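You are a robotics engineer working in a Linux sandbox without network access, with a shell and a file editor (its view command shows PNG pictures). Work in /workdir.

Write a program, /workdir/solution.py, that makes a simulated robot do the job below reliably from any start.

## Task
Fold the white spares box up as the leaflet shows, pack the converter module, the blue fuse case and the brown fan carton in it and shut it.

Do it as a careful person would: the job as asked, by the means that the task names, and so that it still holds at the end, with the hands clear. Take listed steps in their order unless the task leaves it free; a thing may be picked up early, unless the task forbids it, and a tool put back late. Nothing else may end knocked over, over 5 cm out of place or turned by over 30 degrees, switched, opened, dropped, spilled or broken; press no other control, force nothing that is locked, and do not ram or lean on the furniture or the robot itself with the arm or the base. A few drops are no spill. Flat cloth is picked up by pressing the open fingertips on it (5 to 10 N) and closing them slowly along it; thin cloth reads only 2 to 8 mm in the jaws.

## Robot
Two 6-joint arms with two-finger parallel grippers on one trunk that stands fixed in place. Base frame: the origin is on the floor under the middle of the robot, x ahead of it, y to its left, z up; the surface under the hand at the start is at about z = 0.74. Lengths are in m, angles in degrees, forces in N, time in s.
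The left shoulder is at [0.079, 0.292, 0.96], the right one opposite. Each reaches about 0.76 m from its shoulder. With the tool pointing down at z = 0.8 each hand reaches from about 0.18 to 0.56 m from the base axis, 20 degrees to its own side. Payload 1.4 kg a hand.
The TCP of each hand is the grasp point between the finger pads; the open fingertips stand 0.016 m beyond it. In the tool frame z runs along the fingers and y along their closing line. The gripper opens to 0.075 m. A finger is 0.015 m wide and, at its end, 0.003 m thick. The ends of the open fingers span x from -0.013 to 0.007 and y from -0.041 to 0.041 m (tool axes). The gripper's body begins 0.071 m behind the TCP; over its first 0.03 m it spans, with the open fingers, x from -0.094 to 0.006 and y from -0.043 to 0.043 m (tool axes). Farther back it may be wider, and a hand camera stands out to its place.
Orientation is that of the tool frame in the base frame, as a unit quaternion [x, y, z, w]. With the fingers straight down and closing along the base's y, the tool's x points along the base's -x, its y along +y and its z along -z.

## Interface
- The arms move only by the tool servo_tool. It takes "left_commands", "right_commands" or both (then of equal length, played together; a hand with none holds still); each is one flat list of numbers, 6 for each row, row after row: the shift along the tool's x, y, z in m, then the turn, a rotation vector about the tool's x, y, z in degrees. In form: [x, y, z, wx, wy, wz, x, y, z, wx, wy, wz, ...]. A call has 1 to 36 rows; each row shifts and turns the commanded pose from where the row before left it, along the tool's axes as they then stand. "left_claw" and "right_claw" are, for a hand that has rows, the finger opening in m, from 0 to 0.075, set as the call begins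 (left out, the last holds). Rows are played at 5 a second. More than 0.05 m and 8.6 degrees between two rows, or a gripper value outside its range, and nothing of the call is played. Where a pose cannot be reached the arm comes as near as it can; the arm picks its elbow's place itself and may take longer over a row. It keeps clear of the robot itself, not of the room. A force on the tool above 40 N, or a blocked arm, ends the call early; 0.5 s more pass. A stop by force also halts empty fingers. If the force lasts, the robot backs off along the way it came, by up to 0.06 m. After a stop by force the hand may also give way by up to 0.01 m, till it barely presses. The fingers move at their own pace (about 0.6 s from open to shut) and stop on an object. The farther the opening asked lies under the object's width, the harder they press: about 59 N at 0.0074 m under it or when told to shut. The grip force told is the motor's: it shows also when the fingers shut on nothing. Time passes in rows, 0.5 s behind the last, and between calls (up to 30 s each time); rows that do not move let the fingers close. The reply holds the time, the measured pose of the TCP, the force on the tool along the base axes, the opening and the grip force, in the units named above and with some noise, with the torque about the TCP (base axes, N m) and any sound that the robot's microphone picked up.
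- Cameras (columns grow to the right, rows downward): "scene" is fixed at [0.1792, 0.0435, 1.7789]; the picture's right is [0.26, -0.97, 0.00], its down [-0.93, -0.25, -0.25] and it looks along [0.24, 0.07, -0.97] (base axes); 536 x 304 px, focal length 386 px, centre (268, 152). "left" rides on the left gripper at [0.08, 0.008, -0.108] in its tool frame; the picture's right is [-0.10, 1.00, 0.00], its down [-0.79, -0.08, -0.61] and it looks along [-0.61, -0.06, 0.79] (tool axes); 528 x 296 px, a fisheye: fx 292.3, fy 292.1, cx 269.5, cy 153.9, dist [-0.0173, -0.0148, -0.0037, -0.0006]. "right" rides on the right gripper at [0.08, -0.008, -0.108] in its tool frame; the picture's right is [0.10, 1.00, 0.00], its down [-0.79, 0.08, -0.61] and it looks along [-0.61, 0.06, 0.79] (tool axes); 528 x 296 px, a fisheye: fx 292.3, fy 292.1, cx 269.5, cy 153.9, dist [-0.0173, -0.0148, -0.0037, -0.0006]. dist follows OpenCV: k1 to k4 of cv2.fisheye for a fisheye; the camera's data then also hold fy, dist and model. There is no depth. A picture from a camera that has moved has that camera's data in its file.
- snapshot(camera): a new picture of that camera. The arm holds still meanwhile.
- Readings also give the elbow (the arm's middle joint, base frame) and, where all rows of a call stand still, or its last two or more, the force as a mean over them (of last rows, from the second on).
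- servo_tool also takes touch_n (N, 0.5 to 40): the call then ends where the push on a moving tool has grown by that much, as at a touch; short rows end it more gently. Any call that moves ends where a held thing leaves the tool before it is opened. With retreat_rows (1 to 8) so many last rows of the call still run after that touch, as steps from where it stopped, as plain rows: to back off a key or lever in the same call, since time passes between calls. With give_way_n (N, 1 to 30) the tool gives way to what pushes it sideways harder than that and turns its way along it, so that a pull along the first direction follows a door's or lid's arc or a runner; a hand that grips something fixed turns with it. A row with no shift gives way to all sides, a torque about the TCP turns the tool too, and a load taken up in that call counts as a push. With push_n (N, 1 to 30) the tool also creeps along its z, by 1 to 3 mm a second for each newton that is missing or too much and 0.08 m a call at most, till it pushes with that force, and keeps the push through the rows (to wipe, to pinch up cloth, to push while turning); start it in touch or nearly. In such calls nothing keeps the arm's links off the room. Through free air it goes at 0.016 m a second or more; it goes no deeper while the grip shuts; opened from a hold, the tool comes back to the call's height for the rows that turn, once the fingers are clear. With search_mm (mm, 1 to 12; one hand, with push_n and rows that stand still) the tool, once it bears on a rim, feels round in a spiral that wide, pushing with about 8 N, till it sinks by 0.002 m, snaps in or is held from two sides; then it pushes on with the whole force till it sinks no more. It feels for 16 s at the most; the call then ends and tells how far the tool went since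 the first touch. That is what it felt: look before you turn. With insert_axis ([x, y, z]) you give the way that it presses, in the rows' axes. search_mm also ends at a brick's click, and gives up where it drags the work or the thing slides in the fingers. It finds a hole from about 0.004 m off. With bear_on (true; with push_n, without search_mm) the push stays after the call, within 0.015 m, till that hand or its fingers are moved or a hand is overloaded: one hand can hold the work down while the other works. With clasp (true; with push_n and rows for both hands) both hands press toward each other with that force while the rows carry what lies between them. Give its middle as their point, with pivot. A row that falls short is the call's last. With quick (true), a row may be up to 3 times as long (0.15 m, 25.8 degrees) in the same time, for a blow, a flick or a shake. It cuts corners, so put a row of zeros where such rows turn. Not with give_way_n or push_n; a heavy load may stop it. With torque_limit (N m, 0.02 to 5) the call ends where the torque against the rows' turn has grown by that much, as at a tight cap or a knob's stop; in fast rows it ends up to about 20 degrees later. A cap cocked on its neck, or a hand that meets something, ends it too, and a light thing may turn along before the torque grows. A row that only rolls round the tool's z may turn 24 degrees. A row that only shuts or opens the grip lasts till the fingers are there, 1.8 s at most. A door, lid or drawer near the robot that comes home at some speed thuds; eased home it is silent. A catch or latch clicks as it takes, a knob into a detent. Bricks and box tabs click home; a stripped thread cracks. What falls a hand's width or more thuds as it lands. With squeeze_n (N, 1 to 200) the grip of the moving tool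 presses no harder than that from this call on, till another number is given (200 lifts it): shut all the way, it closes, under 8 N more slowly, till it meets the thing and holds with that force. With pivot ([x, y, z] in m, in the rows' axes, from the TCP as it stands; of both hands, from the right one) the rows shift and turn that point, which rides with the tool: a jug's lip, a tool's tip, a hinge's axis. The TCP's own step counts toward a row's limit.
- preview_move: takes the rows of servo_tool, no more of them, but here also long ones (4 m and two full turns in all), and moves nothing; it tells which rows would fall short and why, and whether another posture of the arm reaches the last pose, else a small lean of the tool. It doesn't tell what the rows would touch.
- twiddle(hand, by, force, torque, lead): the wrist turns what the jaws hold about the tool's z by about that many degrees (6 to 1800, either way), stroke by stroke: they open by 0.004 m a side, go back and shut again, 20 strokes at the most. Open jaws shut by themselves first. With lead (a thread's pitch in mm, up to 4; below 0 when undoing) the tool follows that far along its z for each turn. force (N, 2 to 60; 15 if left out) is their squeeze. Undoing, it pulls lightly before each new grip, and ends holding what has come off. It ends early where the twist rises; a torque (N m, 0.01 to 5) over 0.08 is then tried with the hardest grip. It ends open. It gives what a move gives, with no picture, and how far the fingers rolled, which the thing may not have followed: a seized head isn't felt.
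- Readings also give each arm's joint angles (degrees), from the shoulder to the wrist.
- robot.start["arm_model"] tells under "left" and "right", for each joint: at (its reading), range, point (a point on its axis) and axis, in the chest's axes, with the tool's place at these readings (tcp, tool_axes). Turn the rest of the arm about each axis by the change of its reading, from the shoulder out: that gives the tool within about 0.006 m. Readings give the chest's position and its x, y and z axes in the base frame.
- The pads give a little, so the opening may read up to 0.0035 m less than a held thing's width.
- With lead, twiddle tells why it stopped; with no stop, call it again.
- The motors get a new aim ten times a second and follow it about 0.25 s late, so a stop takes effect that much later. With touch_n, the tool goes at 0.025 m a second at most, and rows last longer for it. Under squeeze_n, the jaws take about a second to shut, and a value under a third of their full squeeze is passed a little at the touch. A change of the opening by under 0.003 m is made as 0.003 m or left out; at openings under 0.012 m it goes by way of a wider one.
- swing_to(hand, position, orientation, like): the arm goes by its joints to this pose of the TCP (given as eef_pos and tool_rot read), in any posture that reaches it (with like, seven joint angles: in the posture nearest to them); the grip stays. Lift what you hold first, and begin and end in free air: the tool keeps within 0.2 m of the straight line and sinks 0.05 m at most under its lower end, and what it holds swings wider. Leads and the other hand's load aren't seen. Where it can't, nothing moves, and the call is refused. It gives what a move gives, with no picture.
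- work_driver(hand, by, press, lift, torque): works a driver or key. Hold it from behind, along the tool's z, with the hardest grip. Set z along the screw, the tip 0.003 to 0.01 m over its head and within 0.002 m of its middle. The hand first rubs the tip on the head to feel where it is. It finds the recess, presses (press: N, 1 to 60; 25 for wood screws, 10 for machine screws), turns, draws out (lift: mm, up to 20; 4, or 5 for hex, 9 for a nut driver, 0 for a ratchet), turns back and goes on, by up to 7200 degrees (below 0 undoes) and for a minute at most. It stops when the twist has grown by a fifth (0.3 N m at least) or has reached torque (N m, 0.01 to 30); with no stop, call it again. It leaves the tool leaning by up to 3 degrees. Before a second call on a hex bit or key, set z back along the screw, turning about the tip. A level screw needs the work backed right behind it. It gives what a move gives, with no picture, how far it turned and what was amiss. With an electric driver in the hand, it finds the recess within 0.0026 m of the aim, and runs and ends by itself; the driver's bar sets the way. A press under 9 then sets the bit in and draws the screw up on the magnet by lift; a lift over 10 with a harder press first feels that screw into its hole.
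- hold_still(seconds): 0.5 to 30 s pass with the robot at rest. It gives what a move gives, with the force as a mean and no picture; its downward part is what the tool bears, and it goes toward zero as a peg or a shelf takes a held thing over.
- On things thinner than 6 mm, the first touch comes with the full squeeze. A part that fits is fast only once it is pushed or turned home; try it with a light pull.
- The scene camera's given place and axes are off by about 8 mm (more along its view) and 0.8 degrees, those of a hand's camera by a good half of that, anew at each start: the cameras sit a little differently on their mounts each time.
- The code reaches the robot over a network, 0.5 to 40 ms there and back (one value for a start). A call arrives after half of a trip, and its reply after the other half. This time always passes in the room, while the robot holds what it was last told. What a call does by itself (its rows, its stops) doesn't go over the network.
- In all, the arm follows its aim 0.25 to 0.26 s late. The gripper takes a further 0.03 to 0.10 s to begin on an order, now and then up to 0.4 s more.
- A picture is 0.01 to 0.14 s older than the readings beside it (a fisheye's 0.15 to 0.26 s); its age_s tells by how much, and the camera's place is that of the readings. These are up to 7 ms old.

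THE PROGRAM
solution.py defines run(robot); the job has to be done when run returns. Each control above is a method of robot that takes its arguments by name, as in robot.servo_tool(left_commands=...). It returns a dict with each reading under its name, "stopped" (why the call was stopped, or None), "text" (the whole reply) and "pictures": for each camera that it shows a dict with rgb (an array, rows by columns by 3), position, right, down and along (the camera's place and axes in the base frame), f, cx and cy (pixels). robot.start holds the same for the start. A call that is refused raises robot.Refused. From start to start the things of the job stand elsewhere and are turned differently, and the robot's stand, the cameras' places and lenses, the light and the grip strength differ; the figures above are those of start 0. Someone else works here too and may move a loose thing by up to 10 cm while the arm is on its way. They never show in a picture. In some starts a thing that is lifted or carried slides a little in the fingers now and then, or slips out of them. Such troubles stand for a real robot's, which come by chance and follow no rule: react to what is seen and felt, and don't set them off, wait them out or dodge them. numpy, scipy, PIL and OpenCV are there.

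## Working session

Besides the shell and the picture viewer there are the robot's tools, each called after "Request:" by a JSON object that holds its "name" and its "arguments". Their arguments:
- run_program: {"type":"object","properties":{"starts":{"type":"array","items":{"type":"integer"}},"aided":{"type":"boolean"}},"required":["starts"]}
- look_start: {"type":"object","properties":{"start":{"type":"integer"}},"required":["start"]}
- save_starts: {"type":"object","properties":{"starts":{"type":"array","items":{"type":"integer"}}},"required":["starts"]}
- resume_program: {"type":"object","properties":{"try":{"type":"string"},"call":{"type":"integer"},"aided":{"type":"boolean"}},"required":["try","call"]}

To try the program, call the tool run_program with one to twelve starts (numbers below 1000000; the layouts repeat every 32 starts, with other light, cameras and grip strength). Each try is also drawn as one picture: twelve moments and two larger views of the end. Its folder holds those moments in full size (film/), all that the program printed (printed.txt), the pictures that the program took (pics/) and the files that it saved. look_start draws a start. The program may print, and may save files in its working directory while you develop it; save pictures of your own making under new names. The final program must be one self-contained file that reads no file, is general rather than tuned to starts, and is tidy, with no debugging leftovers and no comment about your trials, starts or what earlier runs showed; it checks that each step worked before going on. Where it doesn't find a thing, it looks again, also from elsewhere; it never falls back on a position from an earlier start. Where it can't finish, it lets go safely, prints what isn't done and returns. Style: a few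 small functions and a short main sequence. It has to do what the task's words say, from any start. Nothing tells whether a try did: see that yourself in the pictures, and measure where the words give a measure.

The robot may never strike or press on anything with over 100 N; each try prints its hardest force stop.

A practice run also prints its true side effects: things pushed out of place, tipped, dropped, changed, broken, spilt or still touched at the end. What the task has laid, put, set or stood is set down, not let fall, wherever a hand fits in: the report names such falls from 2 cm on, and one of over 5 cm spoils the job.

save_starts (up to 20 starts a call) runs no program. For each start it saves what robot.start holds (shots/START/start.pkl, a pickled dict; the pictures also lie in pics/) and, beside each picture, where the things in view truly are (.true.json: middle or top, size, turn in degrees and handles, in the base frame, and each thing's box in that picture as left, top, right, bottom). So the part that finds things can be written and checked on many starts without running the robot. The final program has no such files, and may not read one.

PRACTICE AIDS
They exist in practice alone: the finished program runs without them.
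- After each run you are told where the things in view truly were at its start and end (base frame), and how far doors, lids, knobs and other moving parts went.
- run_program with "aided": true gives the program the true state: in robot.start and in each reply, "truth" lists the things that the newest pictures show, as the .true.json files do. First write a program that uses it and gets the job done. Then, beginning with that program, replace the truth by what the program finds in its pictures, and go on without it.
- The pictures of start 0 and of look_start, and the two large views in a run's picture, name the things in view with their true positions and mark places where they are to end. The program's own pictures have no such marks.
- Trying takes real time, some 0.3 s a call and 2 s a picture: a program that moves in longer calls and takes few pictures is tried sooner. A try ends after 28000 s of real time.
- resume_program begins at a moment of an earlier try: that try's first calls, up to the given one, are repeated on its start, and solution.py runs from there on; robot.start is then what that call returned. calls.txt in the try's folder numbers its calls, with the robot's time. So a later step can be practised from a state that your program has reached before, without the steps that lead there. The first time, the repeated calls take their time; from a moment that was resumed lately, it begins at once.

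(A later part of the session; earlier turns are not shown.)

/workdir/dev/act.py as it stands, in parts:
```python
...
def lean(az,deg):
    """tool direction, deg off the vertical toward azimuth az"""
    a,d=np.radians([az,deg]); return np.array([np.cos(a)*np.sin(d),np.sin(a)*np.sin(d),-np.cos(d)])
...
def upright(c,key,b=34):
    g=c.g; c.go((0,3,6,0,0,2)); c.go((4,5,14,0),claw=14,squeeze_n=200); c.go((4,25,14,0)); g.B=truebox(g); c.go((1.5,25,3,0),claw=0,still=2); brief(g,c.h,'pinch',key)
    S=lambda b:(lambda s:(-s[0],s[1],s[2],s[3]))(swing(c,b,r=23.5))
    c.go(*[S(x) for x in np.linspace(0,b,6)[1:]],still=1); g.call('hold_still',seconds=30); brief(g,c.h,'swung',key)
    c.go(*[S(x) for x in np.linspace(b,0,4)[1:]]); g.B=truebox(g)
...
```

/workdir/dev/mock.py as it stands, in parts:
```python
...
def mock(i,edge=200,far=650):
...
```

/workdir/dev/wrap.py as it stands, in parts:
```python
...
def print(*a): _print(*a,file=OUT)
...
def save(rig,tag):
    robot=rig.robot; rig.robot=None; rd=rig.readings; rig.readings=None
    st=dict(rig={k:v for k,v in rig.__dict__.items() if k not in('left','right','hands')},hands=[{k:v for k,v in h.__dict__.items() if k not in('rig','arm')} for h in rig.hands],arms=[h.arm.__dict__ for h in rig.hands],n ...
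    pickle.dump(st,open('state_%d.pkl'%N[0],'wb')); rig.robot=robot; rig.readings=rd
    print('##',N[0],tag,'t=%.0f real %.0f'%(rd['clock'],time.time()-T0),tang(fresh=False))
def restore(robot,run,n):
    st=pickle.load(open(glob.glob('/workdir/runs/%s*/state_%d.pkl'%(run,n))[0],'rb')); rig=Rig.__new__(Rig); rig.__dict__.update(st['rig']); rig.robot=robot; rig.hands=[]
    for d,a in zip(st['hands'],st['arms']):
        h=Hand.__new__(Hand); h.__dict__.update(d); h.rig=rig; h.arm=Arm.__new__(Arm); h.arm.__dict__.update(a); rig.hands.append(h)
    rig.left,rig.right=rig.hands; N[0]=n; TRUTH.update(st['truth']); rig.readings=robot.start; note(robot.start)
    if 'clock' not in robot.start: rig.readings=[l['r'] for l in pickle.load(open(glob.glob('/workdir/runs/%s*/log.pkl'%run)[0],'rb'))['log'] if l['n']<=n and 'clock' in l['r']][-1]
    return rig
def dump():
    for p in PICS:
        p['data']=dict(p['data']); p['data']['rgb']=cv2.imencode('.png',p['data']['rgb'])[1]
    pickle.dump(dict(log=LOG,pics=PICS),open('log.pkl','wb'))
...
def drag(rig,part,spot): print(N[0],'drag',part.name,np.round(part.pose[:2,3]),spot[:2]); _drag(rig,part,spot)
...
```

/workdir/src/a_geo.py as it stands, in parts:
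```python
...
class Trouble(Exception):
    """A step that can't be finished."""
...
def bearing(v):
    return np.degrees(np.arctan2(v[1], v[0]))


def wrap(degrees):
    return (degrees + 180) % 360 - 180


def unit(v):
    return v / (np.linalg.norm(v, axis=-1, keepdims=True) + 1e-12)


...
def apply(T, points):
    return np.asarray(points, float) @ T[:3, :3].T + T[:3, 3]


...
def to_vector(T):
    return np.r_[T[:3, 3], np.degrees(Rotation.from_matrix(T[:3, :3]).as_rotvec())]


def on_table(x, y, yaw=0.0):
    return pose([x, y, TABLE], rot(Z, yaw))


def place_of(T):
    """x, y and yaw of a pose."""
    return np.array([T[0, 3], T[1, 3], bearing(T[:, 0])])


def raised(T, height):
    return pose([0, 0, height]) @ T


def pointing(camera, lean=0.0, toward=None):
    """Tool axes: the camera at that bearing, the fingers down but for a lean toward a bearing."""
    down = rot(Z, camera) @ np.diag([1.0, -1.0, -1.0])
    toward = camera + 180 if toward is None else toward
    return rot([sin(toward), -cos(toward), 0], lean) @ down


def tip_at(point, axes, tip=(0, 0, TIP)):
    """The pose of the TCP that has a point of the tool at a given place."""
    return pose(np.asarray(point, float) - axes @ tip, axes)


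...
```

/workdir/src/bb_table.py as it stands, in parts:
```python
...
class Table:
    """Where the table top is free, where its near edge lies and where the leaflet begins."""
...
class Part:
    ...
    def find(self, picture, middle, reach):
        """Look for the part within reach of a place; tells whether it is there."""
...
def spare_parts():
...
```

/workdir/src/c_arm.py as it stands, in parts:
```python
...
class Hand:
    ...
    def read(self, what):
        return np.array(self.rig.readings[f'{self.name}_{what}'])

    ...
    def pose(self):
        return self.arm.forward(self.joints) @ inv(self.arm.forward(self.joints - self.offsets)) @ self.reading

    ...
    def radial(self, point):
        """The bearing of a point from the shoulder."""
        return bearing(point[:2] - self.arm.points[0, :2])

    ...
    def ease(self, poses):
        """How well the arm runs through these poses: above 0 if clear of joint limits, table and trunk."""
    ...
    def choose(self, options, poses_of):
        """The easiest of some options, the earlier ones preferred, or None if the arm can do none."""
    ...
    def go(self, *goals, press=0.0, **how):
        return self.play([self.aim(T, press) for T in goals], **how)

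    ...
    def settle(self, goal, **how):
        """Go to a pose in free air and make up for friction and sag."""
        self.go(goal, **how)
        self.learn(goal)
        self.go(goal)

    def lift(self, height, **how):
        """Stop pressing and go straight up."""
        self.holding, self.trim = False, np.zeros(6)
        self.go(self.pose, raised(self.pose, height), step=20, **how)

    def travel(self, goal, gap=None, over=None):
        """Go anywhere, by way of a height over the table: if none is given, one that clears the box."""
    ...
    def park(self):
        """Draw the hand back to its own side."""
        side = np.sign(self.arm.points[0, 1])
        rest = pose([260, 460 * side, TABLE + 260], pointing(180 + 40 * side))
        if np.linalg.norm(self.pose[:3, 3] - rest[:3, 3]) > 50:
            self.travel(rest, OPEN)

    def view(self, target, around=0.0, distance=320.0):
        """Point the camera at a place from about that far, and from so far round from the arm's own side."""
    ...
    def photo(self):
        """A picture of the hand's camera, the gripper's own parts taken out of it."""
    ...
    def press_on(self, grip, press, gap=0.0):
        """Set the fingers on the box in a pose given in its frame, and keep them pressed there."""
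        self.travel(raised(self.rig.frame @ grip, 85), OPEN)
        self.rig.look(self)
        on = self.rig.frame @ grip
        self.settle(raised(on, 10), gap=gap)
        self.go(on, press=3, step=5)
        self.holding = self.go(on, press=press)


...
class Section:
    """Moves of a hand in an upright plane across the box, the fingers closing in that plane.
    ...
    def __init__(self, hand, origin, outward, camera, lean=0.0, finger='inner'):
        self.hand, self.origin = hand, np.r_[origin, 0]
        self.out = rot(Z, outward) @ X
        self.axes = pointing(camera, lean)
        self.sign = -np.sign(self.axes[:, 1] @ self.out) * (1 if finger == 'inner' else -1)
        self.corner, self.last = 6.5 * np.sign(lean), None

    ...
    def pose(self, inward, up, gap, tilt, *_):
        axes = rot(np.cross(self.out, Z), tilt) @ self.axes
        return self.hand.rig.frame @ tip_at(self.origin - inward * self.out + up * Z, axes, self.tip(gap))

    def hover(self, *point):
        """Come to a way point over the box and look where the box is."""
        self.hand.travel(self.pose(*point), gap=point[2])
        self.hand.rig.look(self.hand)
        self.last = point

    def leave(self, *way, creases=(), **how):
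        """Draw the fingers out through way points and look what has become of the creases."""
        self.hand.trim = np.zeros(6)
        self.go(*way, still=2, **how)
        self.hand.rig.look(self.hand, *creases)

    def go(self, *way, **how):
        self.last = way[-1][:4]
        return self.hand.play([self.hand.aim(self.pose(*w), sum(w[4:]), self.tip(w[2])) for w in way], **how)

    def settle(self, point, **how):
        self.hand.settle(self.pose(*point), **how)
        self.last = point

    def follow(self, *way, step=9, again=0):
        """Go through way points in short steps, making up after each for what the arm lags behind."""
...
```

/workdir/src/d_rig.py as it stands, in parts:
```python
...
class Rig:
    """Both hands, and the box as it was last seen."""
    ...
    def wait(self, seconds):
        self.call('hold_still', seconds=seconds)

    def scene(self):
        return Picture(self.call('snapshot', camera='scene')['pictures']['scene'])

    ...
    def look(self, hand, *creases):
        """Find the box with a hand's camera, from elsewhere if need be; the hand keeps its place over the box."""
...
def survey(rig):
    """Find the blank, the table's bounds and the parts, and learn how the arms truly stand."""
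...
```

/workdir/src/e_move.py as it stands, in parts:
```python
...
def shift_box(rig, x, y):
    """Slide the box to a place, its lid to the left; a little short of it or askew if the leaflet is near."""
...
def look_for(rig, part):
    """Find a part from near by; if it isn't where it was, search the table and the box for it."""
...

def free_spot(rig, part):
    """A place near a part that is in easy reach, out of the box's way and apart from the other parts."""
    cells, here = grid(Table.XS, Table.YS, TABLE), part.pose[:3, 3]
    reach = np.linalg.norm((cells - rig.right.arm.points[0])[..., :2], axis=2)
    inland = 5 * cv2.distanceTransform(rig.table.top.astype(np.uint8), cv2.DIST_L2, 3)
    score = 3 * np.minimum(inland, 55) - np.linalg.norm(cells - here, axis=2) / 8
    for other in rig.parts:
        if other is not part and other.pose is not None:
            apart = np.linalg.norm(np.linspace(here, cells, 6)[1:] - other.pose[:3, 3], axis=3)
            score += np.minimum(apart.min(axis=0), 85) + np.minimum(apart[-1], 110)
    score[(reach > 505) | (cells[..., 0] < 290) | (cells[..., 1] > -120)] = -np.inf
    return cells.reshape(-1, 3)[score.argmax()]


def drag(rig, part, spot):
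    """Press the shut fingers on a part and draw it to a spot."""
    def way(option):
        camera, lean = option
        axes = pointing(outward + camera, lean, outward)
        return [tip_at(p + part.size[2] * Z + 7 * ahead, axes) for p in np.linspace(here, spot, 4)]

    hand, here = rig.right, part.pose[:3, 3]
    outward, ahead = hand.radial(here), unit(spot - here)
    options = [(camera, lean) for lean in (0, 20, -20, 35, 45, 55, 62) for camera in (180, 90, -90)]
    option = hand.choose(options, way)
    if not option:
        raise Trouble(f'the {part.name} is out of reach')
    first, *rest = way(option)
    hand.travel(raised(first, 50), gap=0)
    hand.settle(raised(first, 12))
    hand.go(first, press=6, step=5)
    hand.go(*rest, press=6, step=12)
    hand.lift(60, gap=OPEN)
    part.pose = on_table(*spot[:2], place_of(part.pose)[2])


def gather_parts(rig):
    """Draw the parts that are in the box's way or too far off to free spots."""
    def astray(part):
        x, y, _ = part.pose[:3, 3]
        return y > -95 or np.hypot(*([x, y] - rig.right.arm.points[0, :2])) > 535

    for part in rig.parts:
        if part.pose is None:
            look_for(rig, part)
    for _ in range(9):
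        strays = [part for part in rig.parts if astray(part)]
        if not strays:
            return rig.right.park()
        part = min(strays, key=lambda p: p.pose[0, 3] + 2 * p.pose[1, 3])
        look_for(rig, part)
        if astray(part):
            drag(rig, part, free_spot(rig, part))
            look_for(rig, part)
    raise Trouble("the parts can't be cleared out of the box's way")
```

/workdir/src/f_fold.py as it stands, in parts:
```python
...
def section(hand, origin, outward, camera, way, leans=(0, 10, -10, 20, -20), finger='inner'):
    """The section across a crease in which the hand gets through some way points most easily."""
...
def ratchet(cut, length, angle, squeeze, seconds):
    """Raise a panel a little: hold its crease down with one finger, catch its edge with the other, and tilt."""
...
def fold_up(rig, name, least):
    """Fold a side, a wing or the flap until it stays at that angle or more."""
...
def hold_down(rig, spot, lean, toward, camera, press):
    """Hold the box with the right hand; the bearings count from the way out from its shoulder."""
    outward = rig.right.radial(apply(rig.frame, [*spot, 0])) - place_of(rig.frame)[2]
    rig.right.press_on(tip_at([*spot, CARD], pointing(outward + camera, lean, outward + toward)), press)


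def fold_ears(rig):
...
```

```bash
cd /workdir; python3 - <<'E'
p='src/c_arm.py'; s=open(p).read()
s=s.replace("        self.hand, self.origin = hand, np.r_[origin, 0]\n","        self.hand, self.origin, self.frame = hand, np.r_[origin, 0], hand.rig.frame\n")
s=s.replace("return self.hand.rig.frame @ tip_at(self.origin","return self.frame @ tip_at(self.origin")
s=s.replace("""        self.hand.rig.look(self.hand)
        self.last = point
""","""        self.frame, self.last = self.hand.rig.look(self.hand), point
""")
s=s.replace("        self.hand.rig.look(self.hand, *creases)\n","        self.frame = self.hand.rig.look(self.hand, *creases)\n")
s=s.replace("""        self.rig.look(self)
        on = self.rig.frame @ grip
""","""        on = self.rig.look(self) @ grip
""")
open(p,'w').write(s)
p='src/d_rig.py'; s=open(p).read()
s=s.replace("""< 30:
                return
""","""< 30:
                return self.frame
""")
open(p,'w').write(s)
p='src/e_move.py'; s=open(p).read()
s=s.replace('''def free_spot(rig, part):
    """A place near a part that is in easy reach, out''','''def free_spot(rig, part, farthest):
    """A place near a part that is in easy reach, out''')
s=s.replace("(reach > 505) | (cells","(reach > farthest) | (reach < 290) | (cells").replace("free_spot(rig, part))","free_spot(rig, part, 505))")
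open(p,'w').write(s)
p='dev/wrap.py'; s=open(p).read()
s=s.replace("if k not in('left','right','hands')},","if k not in('left','right','hands','parts','table')},table=rig.table and rig.table.__dict__,parts=[p.pose for p in rig.parts],")
s=s.replace("rig.robot=robot; rig.hands=[]","rig.robot=robot; rig.hands=[]\n    rig.table=Table.__new__(Table); rig.table.__dict__.update(st['table']); rig.parts=spare_parts()\n    for p,T in zip(rig.parts,st['parts']): p.pose=T")
open(p,'w').write(s)
E
cat > src/g_front.py <<'E'


# ---------------------------------------------------------------- the front wall and its roll

def on_roll(front, top=0, inner=0, along=34):
    """(inward, up) from the front crease to a point on the inner wall's outer face, for these crease angles."""
    angles, lengths = np.cumsum([front, top, inner, -90]), np.array([53, 6.8, along, 2])
    return -lengths @ cos(angles), CARD / 2 + lengths @ sin(angles)


def span(outer, inner):
    """The way point that has the outer and the inner fingertip at two places."""
    across = np.subtract(inner, outer)
    return *outer, np.hypot(*across), -bearing(across)


def lift_inner_edge(rig):
    """Crease the inner wall a little, so that a finger gets under its edge."""
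    above = (25, 90, OPEN, 0)
    cut = Section(rig.left, (-10, -134.5), -90, 180, 20)
    cut.hover(*above)
    for _ in range(3):
        if sum(rig.angles[name] for name in ('front', 'top', 'inner')) >= 7:
            return
        ratchet(cut, 58.8, 0, 13, 1)
        cut.leave(above, creases=[('inner', 0, 30)])
    raise Trouble("the inner wall's edge doesn't come off the table")


def raise_front(cut):
    """Get a finger under the flat front panel, lift it, and sweep it nearly upright."""
    cut.hover(-128, 70, OPEN, -58)
    cut.settle((-128, 12, OPEN, -58))
    cut.follow((-128, 12, OPEN, -58), (-120, 4, OPEN, -58), (-102, 3, OPEN, -58), step=5)
    cut.follow((-96, 12, OPEN, -58), *[(*on_roll(a, along=32), OPEN, -58) for a in (20, 35, 50)])
    cut.hand.rig.wait(10)
    cut.follow((*on_roll(15, along=32), OPEN, -58), (-125, 20, OPEN, -58), step=25)
    cut.go((-125, 22, 3, -52), gap=0, still=2)
    cut.follow((-105, 24, 3, -52), *[(*on_roll(a, 14, 10), 3, -52) for a in (20, 40, 60, 75)], step=10, again=1)


def roll_over(cut):
    """With the outer finger just outside the front wall, turn the inner wall over it and down."""
    top = on_roll(84, 16, 11)
    cut.follow(span(np.subtract(top, (20, 29)), top), span((-6, 38), on_roll(86, 25, 14)),
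               span((-8, 36), on_roll(85, 40, 14)), span((-10, 34), on_roll(83, 52, 14, 32)), step=10, again=1)
    cut.hand.rig.wait(10)
    cut.follow(span((-12, 30), on_roll(82, 70, 14, 30)), span((-12, 25), (25, 52)), span((-14, 22), (22, 48)), again=1)
    cut.hand.rig.wait(20)
    cut.follow(span((-12, 22), (22, 42)), span((-10, 20), (22, 36)), span((-6, 18), (20, 30)),
               span((-4, 16), (16, 25)), again=1)


def pinch_home(cut):
    """Pinch the two walls together low down and press them, so that the tabs go into their slots."""
    cut.go((-3, 12, 34, -10), gap=34)
    cut.follow((-3, 8, 34, 0), again=1)
    for gap in (28, 22, 17, 13):
        cut.go((-3, 8, gap, 0), gap=gap, still=2)
    cut.go((-3, 8, 9, 0), gap=0, squeeze=28, still=5)
    pinched = cut.hand.pose
    for press in (10, 17, 22):
        cut.hand.go(pinched, press=press, still=3)
    cut.hand.rig.wait(20)
    cut.hand.go(pinched, gap=36, still=3)
    cut.leave((-12, 12, 36, 0), (-12, 100, 36, 0))


def press_roll(rig):
    """Press the top of the rolled wall with both open fingers."""
    rig.left.press_on(tip_at([0, -75, 57], pointing(90, 22)), 20, OPEN)
    rig.wait(15)
    rig.left.lift(70, still=2)


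def fold_front(rig):
    lift_inner_edge(rig)
    rig.left.press_on(tip_at([-10, 35, CARD], pointing(180, 15, -90)), 22)
    cut = Section(rig.right, (-10, -81.5), -90, 180, 20, 'outer')
    raise_front(cut)
    roll_over(cut)
    rig.angles.update(dict.fromkeys([name for name in NAMES if 'side' in name or 'ear' in name], 89.0))
    rig.angles.update(front=90.0, top=88.0, inner=90.0)
    pinch_home(cut)
    rig.right.park()
    rig.left.lift(90)
    press_roll(rig)
    rig.look(rig.left, ('front', 40, 95))
E
cat > src/h_pack.py <<'E'


# ---------------------------------------------------------------- packing

SLOTS = [((42, 32), 180), ((-42, 32), 180), ((0, -28), 270)]   # each part's place, and the camera's bearing there
OVER_WALL = 76   # how far a part is lifted to clear the walls


def side_grip(camera, lean):
    """The tool's pose, from the middle of a part's underside, that grips it across the camera's bearing."""
    return tip_at([0, 0, 6], pointing(camera, lean), (6.5 * np.sign(lean), 0, TIP))


def holds(hand, part):
    return 25 < hand.gap < part.size[1] + 5


def pick_up(rig, part, leans):
    """Grip a part with one of these leans of the tool and lift it a little; gives the lean."""
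    hand = rig.right
    options = list(itertools.product(range(0, 360, part.symmetry), leans))
    for _ in range(6):
        look_for(rig, part)
        seen = part.pose
        option = hand.choose(options, lambda o: [raised(seen @ side_grip(*o), z) for z in (0, 75)])
        if not option:
            drag(rig, part, free_spot(rig, part, 430))
            continue
        hand.travel(raised(seen @ side_grip(*option), 75), OPEN, over=100)
        if part.find(hand.photo(), seen[:3, 3], 20) and np.abs(to_vector(inv(seen) @ part.pose)).max() < 15:
            grip = part.pose @ side_grip(*option)
            hand.settle(raised(grip, 22), gap=part.size[1] + 20)
            hand.go(grip, step=8)
            hand.go(grip, gap=0, squeeze=25, still=6)
            hand.go(raised(grip, 30), step=12)
            if holds(hand, part):
                return option[1]
            hand.lift(50, gap=OPEN)
    raise Trouble(f"the {part.name} can't be picked up")


def put_in(rig, part, grip):
    """Carry a part over the front wall and set it down; tells whether it stayed in the fingers all the way."""
    hand = rig.right
    hand.travel(raised(rig.frame @ grip, OVER_WALL), over=OVER_WALL + 22)
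    if holds(hand, part):
        down = rig.look(hand) @ grip
        hand.settle(raised(down, OVER_WALL - 10))
        hand.settle(raised(down, 14), step=15)
        hand.go(down, press=2, step=5, still=1)
    held = holds(hand, part)
    hand.go(hand.pose, gap=hand.gap + 11, still=3)
    hand.lift(90 if held else 20, still=2)
    return held


def pack(rig, part, slot, camera):
    """Put a part in its place in the box."""
    def grip(lean):
        return pose([*slot, CARD]) @ side_grip(camera, lean)

    hand = rig.right
    for _ in range(4):
        leans = [lean for lean in (24, 14, 0, 29) if hand.ease([raised(rig.frame @ grip(lean), z) for z in (0, 90)]) > 1]
        held = put_in(rig, part, grip(pick_up(rig, part, leans)))
        if held:
            part.pose = rig.frame @ pose([*slot, 0])
            look_for(rig, part)
            if np.abs((inv(rig.look(hand)) @ part.pose)[:2, 3] - slot).max() < 9:
                return
    raise Trouble(f"the {part.name} doesn't get to its place in the box")


# ---------------------------------------------------------------- the lid

def raise_lid(rig):
    """Pinch the flap and swing the lid upright, while the other hand holds the floor down."""
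    def at(angle, gap=3):
        tilt = 0.44 * angle
        return (-204 * cos(angle) + 20 * sin(tilt) + gap / 2 * cos(tilt),
                CARD / 2 + 204 * sin(angle) + 20 * cos(tilt) - gap / 2 * sin(tilt), gap, tilt)

    hold_down(rig, (0, -10), 20, 0, 90, 15)
    cut = section(rig.left, (0, 81.5), 90, 180, [at(angle) for angle in (0, 30, 60, 90)], (25, 35, 15))
    inward, up, *_ = at(0, 40)
    cut.hover(inward, 110, 40, 0)
    cut.settle(at(0, 40), step=15)
    cut.go(at(0), gap=0, still=3)
    cut.go(*map(at, np.linspace(0, 90, 13)[1:]), step=15)
    rig.wait(25)
    cut.go(*map(at, (80, 71, 62)), step=15)
    cut.go(at(62, 50), gap=50, still=1)
    inward, up, *_ = at(62, 50)
    cut.go((inward + 25, up + 65, 50, 15))
    rig.angles.update(back=30.0, lid=18.0, flap=55.0)
    rig.left.park()
    rig.right.lift(110)
    look_at_lid(rig, rig.right)


def look_at_lid(rig, hand):
    hand.view(apply(rig.frame, [0, 60, 50]), 0, 380)
    rig.look(hand, ('back', 0, 95), ('lid', 0, 95), ('flap', 20, 100))


def shut_lid(rig):
    """The left hand pushes the lid over from behind; the right one keeps the box from sliding and tucks the flap in."""
    pusher = Section(rig.left, (0, 0), -90, 180, 25, 'outer')
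    tucker = Section(rig.right, (0, 0), -90, 180, 20)
    pusher.hover(120, 270, OPEN, 10)
    pusher.go((290, 260, OPEN, 30), (290, 170, OPEN, 45))
    tucker.hover(-120, 110, 3, -45)
    tucker.go((-95, 35, 3, -45), gap=0)
    tucker.settle((-88, 35, 3, -45))
    tucker.go((-85, 35, 3, -45))
    pusher.go((235, 115, OPEN, 45))
    pusher.follow(*[(y, z, OPEN, 45) for y, z in ((150, 110), (100, 110), (62, 100), (45, 88), (36, 80))], step=20)
    rig.wait(10)
    tucker.go((-130, 45, 3, -40), (-135, 88, 3, -14))
    if rig.angles['flap'] < 57:
        pusher.follow((34, 77, OPEN, 45), again=2)
        tucker.follow(*[(y, z, 3, -14) for y, z in ((-110, 90), (-95, 82), (-80, 71), (-68, 63), (-56, 63))], again=1)
        rig.wait(20)
        tucker.follow((-80, 72, 3, -14), (-110, 90, 3, -25))
    tucker.follow((-105, 108, 3, -30))
    pusher.follow((34, 75, OPEN, 45), again=3)
    tucker.follow(*[(y, z, 3, -30) for y, z in ((-82, 93), (-70, 87), (-61, 83), (-63, 72), (-65, 61))], again=1)
    pusher.follow((34, 66, OPEN, 45), again=2)
    tucker.go((-90, 70, 3, -30), (-130, 100, 3, -20))
    pusher.follow((34, 60, OPEN, 45), (34, 55, OPEN, 45), again=2)
    rig.wait(30)
    pusher.go((50, 80, OPEN, 45), (80, 150, OPEN, 45))
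    rig.angles.update(back=88.0, lid=90.0, flap=88.0)
    rig.left.park()
    look_at_lid(rig, rig.right)
E
cat > solution.py <<'E'
exec(open('/workdir/dev/wrap.py').read())
def run(robot):
    try: main(robot)
    except Trouble as t: print('TROUBLE',t)
    except Exception: print(traceback.format_exc())
    finally: dump()
def main(robot):
    rig=Rig(robot)
    survey(rig); print('table',rig.table.edge,rig.table.far); parts(rig); save(rig,'survey')
    rest(rig)
def rest(rig):
    shift_box(rig,min(430,rig.table.far-167),250); save(rig,'shifted'); rig.left.park()
    gather_parts(rig); parts(rig); save(rig,'gathered')
    fold_up(rig,'side+',80); save(rig,'side+')
    shift_box(rig,max(420,rig.table.edge+115),250)
    fold_up(rig,'side-',80); save(rig,'side-')
    shift_box(rig,max(400,rig.table.edge+80),270); save(rig,'shifted')
    fold_ears(rig); save(rig,'ears')
    shift_box(rig,max(400,rig.table.edge+80),176); save(rig,'shifted')
    fold_front(rig); rig.scene(); save(rig,'front')
    shift_box(rig,max(min(425,rig.table.far-160),rig.table.edge+80),50)
    for n,a in(('wing+',90),('wing-',90),('flap',78)): fold_up(rig,n,a); save(rig,n)
    raise_lid(rig); save(rig,'lid')
    for p,s in zip(rig.parts,SLOTS): pack(rig,p,*s); parts(rig); save(rig,'packed')
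    shut_lid(rig); rig.scene(); save(rig,'shut')
E
cat > /tmp/t.py <<'E'
exec(open('/workdir/dev/mock.py').read())
s=open('/workdir/solution.py').read(); exec(s[s.index('def rest'):])
def save(rig,tag):
    if tag=='lid': rig.robot.w=44
def parts(rig): pass
for i,e,f in((6,170,550),(18,265,750),(22,350,720),(28,170,560)):
    t=time.time(); m,rig=mock(i,e,f); print('==',i)
    m.result=lambda n,a: 85 if 'ear' in n else a if n in('front','back','lid') else 8 if n=='inner' else 55 if a<50 else 95 if 'wing' in n else 83
    try: rest(rig)
    except Trouble as x: print('TROUBLE',x)
    print(m.n,m.r['clock'],time.time()-t)
E
python3 /tmp/t.py
```

```text
== 6
497 1296.3000000000018 3.8445522785186768
== 18
482 1271.8000000000018 3.7050111293792725
== 22
509 1314.700000000002 3.8832287788391113
== 28
TROUBLE the blue fuse case is out of reach
19 40.3 0.3864774703979492
```

```bash
cd /workdir; cat > /tmp/t2.py <<'E'
exec(open('/workdir/dev/mock.py').read())
m,rig=mock(28,170,560); h=rig.right
for xy in((237,-15),(248,-262),(270,-117),(294,-191)):
  p=np.array([*xy,TABLE+19]); o=h.radial(p); print(xy,o)
  for lean in(0,-20,-35,20):
    print(lean,[int(h.ease([tip_at(p,pointing(o+c,lean,o))])) for c in(180,135,90,60,-60,-90,-135)])
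print(free_spot(rig,rig.parts[1],505))
E
python3 /tmp/t2.py
```

```text
(237, -15) 58.14303705447187
0 [-25, -25, -25, -25, -35, -35, -28]
-20 [6, -14, -23, -15, -35, -35, -13]
-35 [-35, -16, -26, -3, -30, -35, -16]
20 [-35, -35, -35, -29, -35, -35, -35]
(248, -262) 11.421186274999284
0 [-25, -25, 2, -24, -35, -14, -24]
-20 [7, 7, 20, 4, -12, 16, 20]
-35 [20, 19, 20, 2, 2, 20, 19]
20 [-55, -35, -33, -13, -13, -35, -35]
(270, -117) 41.056314433070334
0 [-20, -25, -14, 4, -34, -26, 20]
-20 [20, 6, 14, 2, -7, -1, 20]
-35 [8, 10, 12, 0, 0, 12, 10]
20 [-35, -35, -35, -3, -35, -35, -3]
(294, -191) 24.967298360249494
0 [-7, -8, 20, 5, -9, 13, 20]
-20 [20, 20, 20, 2, 2, 20, 20]
-35 [13, 14, 16, 1, 1, 16, 14]
20 [-35, -35, -5, 7, -35, -20, -5]
[ 335. -205.  740.]
```

```bash
cd /workdir; python3 - <<'E'
p='src/e_move.py'; s=open(p).read()
a=s.index("def drag("); b=s.index("def gather_parts")
s=s[:a]+'''def drag(rig, part, spot):
    """Press the shut fingers on a part and draw it to a spot, or as far that way as the arm can."""
    def way(option):
        camera, lean = option
        axes = pointing(outward + camera, lean, outward)
        return [tip_at(p + part.size[2] * Z + 7 * ahead, axes) for p in np.linspace(here, end, 4)]

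    hand, here = rig.right, part.pose[:3, 3]
    outward, ahead = hand.radial(here), unit(spot - here)
    options = [(camera, lean) for lean in (0, 20, -20, 35, -32, 45, 55, 62) for camera in (180, 90, -90, -135)]
    for end in (spot, (here + spot) / 2, here + 40 * ahead):
        option = hand.choose(options, way)
        if option:
            first, *rest = way(option)
            hand.travel(raised(first, 50), gap=0)
            hand.settle(raised(first, 12))
            hand.go(first, press=6, step=5)
            hand.go(*rest, press=6, step=12)
            hand.lift(60, gap=OPEN)
            part.pose = on_table(*end[:2], place_of(part.pose)[2])
            return
    raise Trouble(f'the {part.name} is out of reach')


'''+s[b:]
open(p,'w').write(s)
E
sed -i 's/for i,e,f in((6,170,550),(18,265,750),(22,350,720),(28,170,560)):/for i,e,f in((28,170,560),(30,170,560),(20,200,600),(7,330,750),(12,330,750)):/' /tmp/t.py; python3 /tmp/t.py
```

```text
== 28
498 1291.400000000002 3.810819625854492
== 30
485 1286.7000000000023 3.909200668334961
== 20
TROUBLE the blue fuse case can't be picked up
417 1138.4999999999961 3.338620185852051
== 7
504 1310.4000000000024 4.200732469558716
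== 12
489 1286.700000000002 3.8417675495147705
```

```bash
cd /workdir; python3 - <<'E'
p='src/e_move.py'; s=open(p).read()
s=s.replace("def free_spot(rig, part, farthest):","def free_spot(rig, part, nearest, farthest):").replace("(reach < 290)","(reach < nearest)").replace("free_spot(rig, part, 505)","free_spot(rig, part, 320, 505)")
open(p,'w').write(s)
p='src/h_pack.py'; s=open(p).read()
s=s.replace("free_spot(rig, part, 430)","free_spot(rig, part, 390, 450)")
open(p,'w').write(s)
E
sed -i 's/for i,e,f in((28,170,560),(30,170,560),(20,200,600),(7,330,750),(12,330,750)):/for i,e,f in((20,200,600),(23,160,555),(13,250,650)):/' /tmp/t.py; python3 /tmp/t.py
```

```text
== 20
473 1245.1000000000017 2.982027292251587
== 23
480 1252.8000000000022 3.170323133468628
== 13
497 1290.900000000002 3.6825778484344482
```

Request:
{"name": "run_program", "arguments": {"starts": [0,6,18,22], "aided": true}}

```text
start 0: the program ran to its end; ended at 606 s after 282 calls; force stops 1, the hardest at 40 N; side effects: none; picture: runs/080_start0/film.png
truly, at the start (base frame, m): white spares box middle [0.415, 0.133, 0.741], turned -5.0 degrees; converter module middle [0.571, -0.081, 0.749], turned -130.0 degrees; white spares box inside top [0.415, 0.135, 0.743], turned -5.0 degrees; blue fuse case middle [0.406, -0.308, 0.749], turned -120.0 degrees; brown fan carton middle [0.434, -0.145, 0.749], turned 18.0 degrees; white spares box left side middle [0.287, 0.144, 0.741], turned to 0.0 degrees (shut 90.0, open 0.0); white spares box back wall middle [0.424, 0.241, 0.741], turned to -0.0 degrees (shut 90.0, open 0.0); white spares box left back ear middle [0.297, 0.251, 0.741], turned to 0.0 degrees (shut 90.0, open 0.0); white spares box front wall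 middle [0.406, 0.025, 0.741], turned to -0.0 degrees (shut 90.0, open 0.0); white spares box left front ear middle [0.278, 0.037, 0.741], turned to -0.0 degrees (shut 90.0, open 0.0); white spares box wall top middle [0.403, -0.005, 0.741], turned to -0.0 degrees (shut 90.0, open 0.0); white spares box right side middle [0.543, 0.122, 0.741], turned to 0.0 degrees (shut 90.0, open 0.0); white spares box lid middle [0.433, 0.344, 0.741], turned to 0.0 degrees (shut 90.0, open 0.0); white spares box left lid wing middle [0.317, 0.357, 0.741], turned to 0.0 degrees (shut 90.0, open 0.0); white spares box right back ear middle [0.552, 0.229, 0.741], turned to 0.0 degrees (shut 90.0, open 0.0); white spares box inner wall middle [0.4, -0.034, 0.741], turned to -0.0 degrees (shut 90.0, open 0.0)
truly, at the end (base frame, m): white spares box middle [0.397, 0.242, 0.741], turned -3.0 degrees; converter module middle [0.573, -0.126, 0.749], turned -126.0 degrees; white spares box inside top [0.397, 0.243, 0.743], turned -3.0 degrees; blue fuse case middle [0.406, -0.308, 0.749], turned -120.0 degrees; brown fan carton middle [0.434, -0.145, 0.749], turned 18.0 degrees; white spares box right side middle [0.525, 0.234, 0.744], turned to 5.2 degrees (shut 90.0, open 0.0); white spares box right back ear middle [0.531, 0.341, 0.744], turned to 0.8 degrees (shut 90.0, open 0.0); white spares box right front ear middle [0.518, 0.126, 0.744], turned to 0.6 degrees (shut 90.0, open 0.0); white spares box front wall middle [0.391, 0.133, 0.742], turned to 0.1 degrees (shut 90.0, open 0.0); white spares box back wall middle [0.404, 0.35, 0.741], turned to 0.0 degrees (shut 90.0, open 0.0); white spares box wall top middle [0.389, 0.104, 0.742], turned to -0.1 degrees (shut 90.0, open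 0.0); leaflet middle [0.723, 0.229, 0.873], turned -91.0 degrees; white spares box inner wall middle [0.387, 0.074, 0.742], turned to -0.0 degrees (shut 90.0, open 0.0); white spares box right lid wing middle [0.528, 0.449, 0.742], turned to 0.5 degrees (shut 90.0, open 0.0); white spares box left side middle [0.269, 0.249, 0.742], turned to 0.1 degrees (shut 90.0, open 0.0); white spares box lid middle [0.41, 0.452, 0.742], turned to -0.0 degrees (shut 90.0, open 0.0)
truly, parts that move: white spares box left side turns from 90 (shut) to 0 (open) degrees: 0 at the start, 0 to 0.2 on the way, 0.1 at the end; white spares box back wall turns from 90 (shut) to 0 (open) degrees: -0 at the start, -0 to 0.5 on the way, 0 at the end; white spares box left back ear turns from 90 (shut) to 0 (open) degrees: 0 at the start, 0 to 0.2 on the way, 0.1 at the end; white spares box front wall turns from 90 (shut) to 0 (open) degrees: -0 at the start, -0 to 0.3 on the way, 0.1 at the end; white spares box left front ear turns from 90 (shut) to 0 (open) degrees: -0 at the start, -0 to -0 on the way, -0 at the end; white spares box wall top turns from 90 (shut) to 0 (open) degrees: -0 at the start, -0.1 to -0 on the way, -0.1 at the end; white spares box right side turns from 90 (shut) to 0 (open) degrees: 0 at the start, 0 to 6.3 on the way, 5.2 at the end; white spares box lid turns from 90 (shut) to 0 (open) degrees: 0 at the start, -0.6 to 0 on the way, -0 at the end

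start 6: the program ran to its end; ended at 173 s after 119 calls; force stops 0; side effects: none; picture: runs/080_start6/film.png
truly, at the start (base frame, m): white spares box middle [0.381, 0.34, 0.741], turned -29.0 degrees; converter module middle [0.519, -0.032, 0.749], turned -93.0 degrees; white spares box inside top [0.382, 0.342, 0.743], turned -29.0 degrees; blue fuse case middle [0.361, -0.171, 0.749], turned -147.0 degrees; brown fan carton middle [0.375, -0.019, 0.749], turned -35.0 degrees; white spares box front wall middle [0.329, 0.245, 0.741], turned to -0.0 degrees (shut 90.0, open 0.0); white spares box wall top middle [0.315, 0.219, 0.741], turned to -0.0 degrees (shut 90.0, open 0.0); white spares box inner wall middle [0.301, 0.193, 0.741], turned to -0.0 degrees (shut 90.0, open 0.0); white spares box left front ear middle [0.217, 0.307, 0.741], turned to -0.0 degrees (shut 90.0, open 0.0); white spares box right front ear middle [0.442, 0.185, 0.741], turned to -0.0 degrees (shut 90.0, open 0.0); white spares box left side middle [0.269, 0.402, 0.741], turned to 0.0 degrees (shut 90.0, open 0.0); white spares box right side middle [0.494, 0.279, 0.741], turned to 0.0 degrees (shut 90.0, open 0.0); white spares box back wall middle [0.433, 0.435, 0.741], turned to -0.0 degrees (shut 90.0, open 0.0); white spares box left back ear middle [0.32, 0.496, 0.741], turned to 0.0 degrees (shut 90.0, open 0.0); white spares box right back ear middle [0.545, 0.374, 0.741], turned to 0.0 degrees (shut 90.0, open 0.0); leaflet middle [0.684, 0.256, 0.873], turned -101.0 degrees
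truly, at the end (base frame, m): white spares box middle [0.381, 0.342, 0.741], turned -26.0 degrees; converter module middle [0.519, -0.032, 0.749], turned -93.0 degrees; white spares box inside top [0.382, 0.344, 0.743], turned -26.0 degrees; blue fuse case middle [0.361, -0.171, 0.749], turned -147.0 degrees; brown fan carton middle [0.375, -0.019, 0.749], turned -35.0 degrees; white spares box back wall middle [0.429, 0.439, 0.742], turned to 0.0 degrees (shut 90.0, open 0.0); white spares box front wall middle [0.333, 0.245, 0.742], turned to 0.0 degrees (shut 90.0, open 0.0); white spares box right side middle [0.496, 0.285, 0.742], turned to 0.0 degrees (shut 90.0, open 0.0); white spares box left side middle [0.266, 0.399, 0.742], turned to 0.0 degrees (shut 90.0, open 0.0); white spares box wall top middle [0.319, 0.219, 0.742], turned to -0.0 degrees (shut 90.0, open 0.0); white spares box right back ear middle [0.544, 0.381, 0.742], turned to 0.1 degrees (shut 90.0, open 0.0); white spares box right front ear middle [0.448, 0.189, 0.742], turned to 0.0 degrees (shut 90.0, open 0.0); white spares box left back ear middle [0.314, 0.496, 0.742], turned to 0.0 degrees (shut 90.0, open 0.0); white spares box inner wall middle [0.306, 0.192, 0.742], turned to -0.0 degrees (shut 90.0, open 0.0); white spares box left front ear middle [0.218, 0.303, 0.742], turned to 0.0 degrees (shut 90.0, open 0.0); white spares box lid middle [0.475, 0.531, 0.742], turned to -0.0 degrees (shut 90.0, open 0.0)
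truly, parts that move: white spares box front wall turns from 90 (shut) to 0 (open) degrees: -0 at the start, -0 to -0 on the way, 0 at the end; white spares box wall top turns from 90 (shut) to 0 (open) degrees: -0 at the start, -0 to -0 on the way, -0 at the end; white spares box inner wall turns from 90 (shut) to 0 (open) degrees: -0 at the start, -0 to -0 on the way, -0 at the end; white spares box left front ear turns from 90 (shut) to 0 (open) degrees: -0 at the start, -0 to -0 on the way, 0 at the end; white spares box right front ear turns from 90 (shut) to 0 (open) degrees: -0 at the start, -0 to -0 on the way, 0 at the end; white spares box left side turns from 90 (shut) to 0 (open) degrees: 0 at the start, 0 to 0 on the way, 0 at the end; white spares box right side turns from 90 (shut) to 0 (open) degrees: 0 at the start, 0 to 0 on the way, 0 at the end; white spares box back wall turns from 90 (shut) to 0 (open) degrees: -0 at the start, -0 to -0 on the way, 0 at the end

start 18: the program ran to its end; ended at 180 s after 119 calls; force stops 0; side effects: none; picture: runs/080_start18/film.png
truly, at the start (base frame, m): white spares box middle [0.455, 0.14, 0.741], turned -30.0 degrees; converter module middle [0.678, 0.03, 0.749], turned -93.0 degrees; white spares box inside top [0.456, 0.141, 0.743], turned -30.0 degrees; blue fuse case middle [0.359, -0.141, 0.749], turned -110.0 degrees; brown fan carton middle [0.497, -0.165, 0.749], turned 82.0 degrees; white spares box inner wall middle [0.371, -0.005, 0.741], turned to -0.0 degrees (shut 90.0, open 0.0); white spares box left front ear middle [0.291, 0.111, 0.741], turned to -0.0 degrees (shut 90.0, open 0.0); white spares box left side middle [0.344, 0.204, 0.741], turned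 to 0.0 degrees (shut 90.0, open 0.0); white spares box wall top middle [0.386, 0.02, 0.741], turned to -0.0 degrees (shut 90.0, open 0.0); white spares box front wall middle [0.401, 0.046, 0.741], turned to -0.0 degrees (shut 90.0, open 0.0); white spares box left back ear middle [0.398, 0.297, 0.741], turned to 0.0 degrees (shut 90.0, open 0.0); white spares box right front ear middle [0.512, -0.017, 0.741], turned to -0.0 degrees (shut 90.0, open 0.0); white spares box back wall middle [0.509, 0.234, 0.741], turned to -0.0 degrees (shut 90.0, open 0.0); white spares box left lid wing middle [0.461, 0.384, 0.741], turned to 0.0 degrees (shut 90.0, open 0.0); white spares box right side middle [0.566, 0.076, 0.741], turned to 0.0 degrees (shut 90.0, open 0.0); white spares box lid middle [0.561, 0.323, 0.741], turned to 0.0 degrees (shut 90.0, open 0.0)
truly, at the end (base frame, m): white spares box middle [0.438, 0.236, 0.741], turned -31.0 degrees; converter module middle [0.678, 0.03, 0.749], turned -93.0 degrees; white spares box inside top [0.439, 0.238, 0.743], turned -31.0 degrees; blue fuse case middle [0.359, -0.141, 0.749], turned -110.0 degrees; brown fan carton middle [0.497, -0.165, 0.749], turned 82.0 degrees; white spares box back wall middle [0.494, 0.329, 0.742], turned to 0.0 degrees (shut 90.0, open 0.0); white spares box right side middle [0.548, 0.17, 0.742], turned to 0.2 degrees (shut 90.0, open 0.0); white spares box front wall middle [0.383, 0.144, 0.742], turned to 0.1 degrees (shut 90.0, open 0.0); white spares box left side middle [0.329, 0.303, 0.742], turned to 0.2 degrees (shut 90.0, open 0.0); white spares box wall top middle [0.367, 0.118, 0.742], turned to -0.0 degrees (shut 90.0, open 0.0); white spares box right back ear middle [0.604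, 0.262, 0.742], turned to 0.2 degrees (shut 90.0, open 0.0); white spares box right front ear middle [0.493, 0.078, 0.742], turned to 0.0 degrees (shut 90.0, open 0.0); white spares box left back ear middle [0.384, 0.395, 0.742], turned to 0.1 degrees (shut 90.0, open 0.0); white spares box inner wall middle [0.352, 0.093, 0.742], turned to 0.0 degrees (shut 90.0, open 0.0); white spares box left front ear middle [0.273, 0.21, 0.742], turned to 0.2 degrees (shut 90.0, open 0.0); white spares box lid middle [0.548, 0.417, 0.742], turned to -0.0 degrees (shut 90.0, open 0.0)
truly, parts that move: white spares box inner wall turns from 90 (shut) to 0 (open) degrees: -0 at the start, -0 to -0 on the way, 0 at the end; white spares box left front ear turns from 90 (shut) to 0 (open) degrees: -0 at the start, -0 to 0.2 on the way, 0.2 at the end; white spares box left side turns from 90 (shut) to 0 (open) degrees: 0 at the start, 0 to 0.2 on the way, 0.2 at the end; white spares box wall top turns from 90 (shut) to 0 (open) degrees: -0 at the start, -0 to -0 on the way, -0 at the end; white spares box front wall turns from 90 (shut) to 0 (open) degrees: -0 at the start, -0 to 0.1 on the way, 0.1 at the end; white spares box left back ear turns from 90 (shut) to 0 (open) degrees: 0 at the start, 0 to 0.2 on the way, 0.1 at the end; white spares box right front ear turns from 90 (shut) to 0 (open) degrees: -0 at the start, -0 to -0 on the way, 0 at the end; white spares box back wall turns from 90 (shut) to 0 (open) degrees: -0 at the start, -0 to -0 on the way, 0 at the end

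start 22: the program ran to its end; ended at 161 s after 118 calls; force stops 0; side effects: none; picture: runs/080_start22/film.png
truly, at the start (base frame, m): white spares box middle [0.504, 0.164, 0.741], turned -172.0 degrees; converter module middle [0.584, -0.33, 0.749], turned -4.0 degrees; white spares box inside top [0.504, 0.163, 0.743], turned -172.0 degrees; blue fuse case middle [0.383, -0.219, 0.749], turned 83.0 degrees; brown fan carton middle [0.595, -0.24, 0.749], turned 97.0 degrees; white spares box right back ear middle [0.391, 0.041, 0.741], turned to 0.0 degrees (shut 90.0, open 0.0); white spares box right side middle [0.377, 0.147, 0.741], turned to 0.0 degrees (shut 90.0, open 0.0); white spares box right lid wing middle [0.415, -0.064, 0.741], turned to 0.0 degrees (shut 90.0, open 0.0); white spares box right front ear middle [0.363, 0.254, 0.741], turned to -0.0 degrees (shut 90.0, open 0.0); white spares box back wall middle [0.518, 0.057, 0.741], turned to -0.0 degrees (shut 90.0, open 0.0); white spares box lid middle [0.531, -0.045, 0.741], turned to 0.0 degrees (shut 90.0, open 0.0); white spares box front wall middle [0.489, 0.272, 0.741], turned to -0.0 degrees (shut 90.0, open 0.0); white spares box lid flap middle [0.544, -0.143, 0.741], turned to 0.0 degrees (shut 90.0, open 0.0); white spares box wall top middle [0.486, 0.301, 0.741], turned to -0.0 degrees (shut 90.0, open 0.0); white spares box inner wall middle [0.482, 0.33, 0.741], turned to -0.0 degrees (shut 90.0, open 0.0); white spares box left back ear middle [0.645, 0.074, 0.741], turned to 0.0 degrees (shut 90.0, open 0.0)
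truly, at the end (base frame, m): white spares box middle [0.465, 0.188, 0.741], turned -172.0 degrees; converter module middle [0.584, -0.33, 0.749], turned -4.0 degrees; white spares box inside top [0.465, 0.186, 0.743], turned -172.0 degrees; blue fuse case middle [0.383, -0.219, 0.749], turned 83.0 degrees; brown fan carton middle [0.595, -0.24, 0.749], turned 97.0 degrees; white spares box front wall middle [0.449, 0.295, 0.742], turned to 0.0 degrees (shut 90.0, open 0.0); white spares box back wall middle [0.481, 0.081, 0.742], turned to 0.0 degrees (shut 90.0, open 0.0); white spares box right side middle [0.338, 0.169, 0.742], turned to 0.1 degrees (shut 90.0, open 0.0); white spares box wall top middle [0.445, 0.325, 0.742], turned to 0.0 degrees (shut 90.0, open 0.0); white spares box left side middle [0.592, 0.206, 0.742], turned to 0.1 degrees (shut 90.0, open 0.0); white spares box right front ear middle [0.323, 0.276, 0.742], turned to 0.0 degrees (shut 90.0, open 0.0); white spares box inner wall middle [0.441, 0.354, 0.742], turned to -0.0 degrees (shut 90.0, open 0.0); white spares box right back ear middle [0.354, 0.063, 0.742], turned to 0.2 degrees (shut 90.0, open 0.0); white spares box left front ear middle [0.576, 0.313, 0.742], turned to 0.0 degrees (shut 90.0, open 0.0); white spares box left back ear middle [0.607, 0.1, 0.742], turned to 0.1 degrees (shut 90.0, open 0.0); white spares box lid middle [0.496, -0.021, 0.742], turned to -0.0 degrees (shut 90.0, open 0.0)
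truly, parts that move: white spares box right back ear turns from 90 (shut) to 0 (open) degrees: 0 at the start, 0 to 0.2 on the way, 0.2 at the end; white spares box right side turns from 90 (shut) to 0 (open) degrees: 0 at the start, 0 to 0.1 on the way, 0.1 at the end; white spares box right lid wing turns from 90 (shut) to 0 (open) degrees: 0 at the start, 0 to 0 on the way, 0 at the end; white spares box right front ear turns from 90 (shut) to 0 (open) degrees: -0 at the start, -0 to -0 on the way, 0 at the end; white spares box back wall turns from 90 (shut) to 0 (open) degrees: -0 at the start, -0 to 0.1 on the way, 0 at the end; white spares box lid turns from 90 (shut) to 0 (open) degrees: 0 at the start, -0.1 to 0 on the way, -0 at the end; white spares box front wall turns from 90 (shut) to 0 (open) degrees: -0 at the start, -0 to -0 on the way, 0 at the end; white spares box lid flap turns from 90 (shut) to 0 (open) degrees: 0 at the start, 0 to 0 on the way, 0 at the end
```

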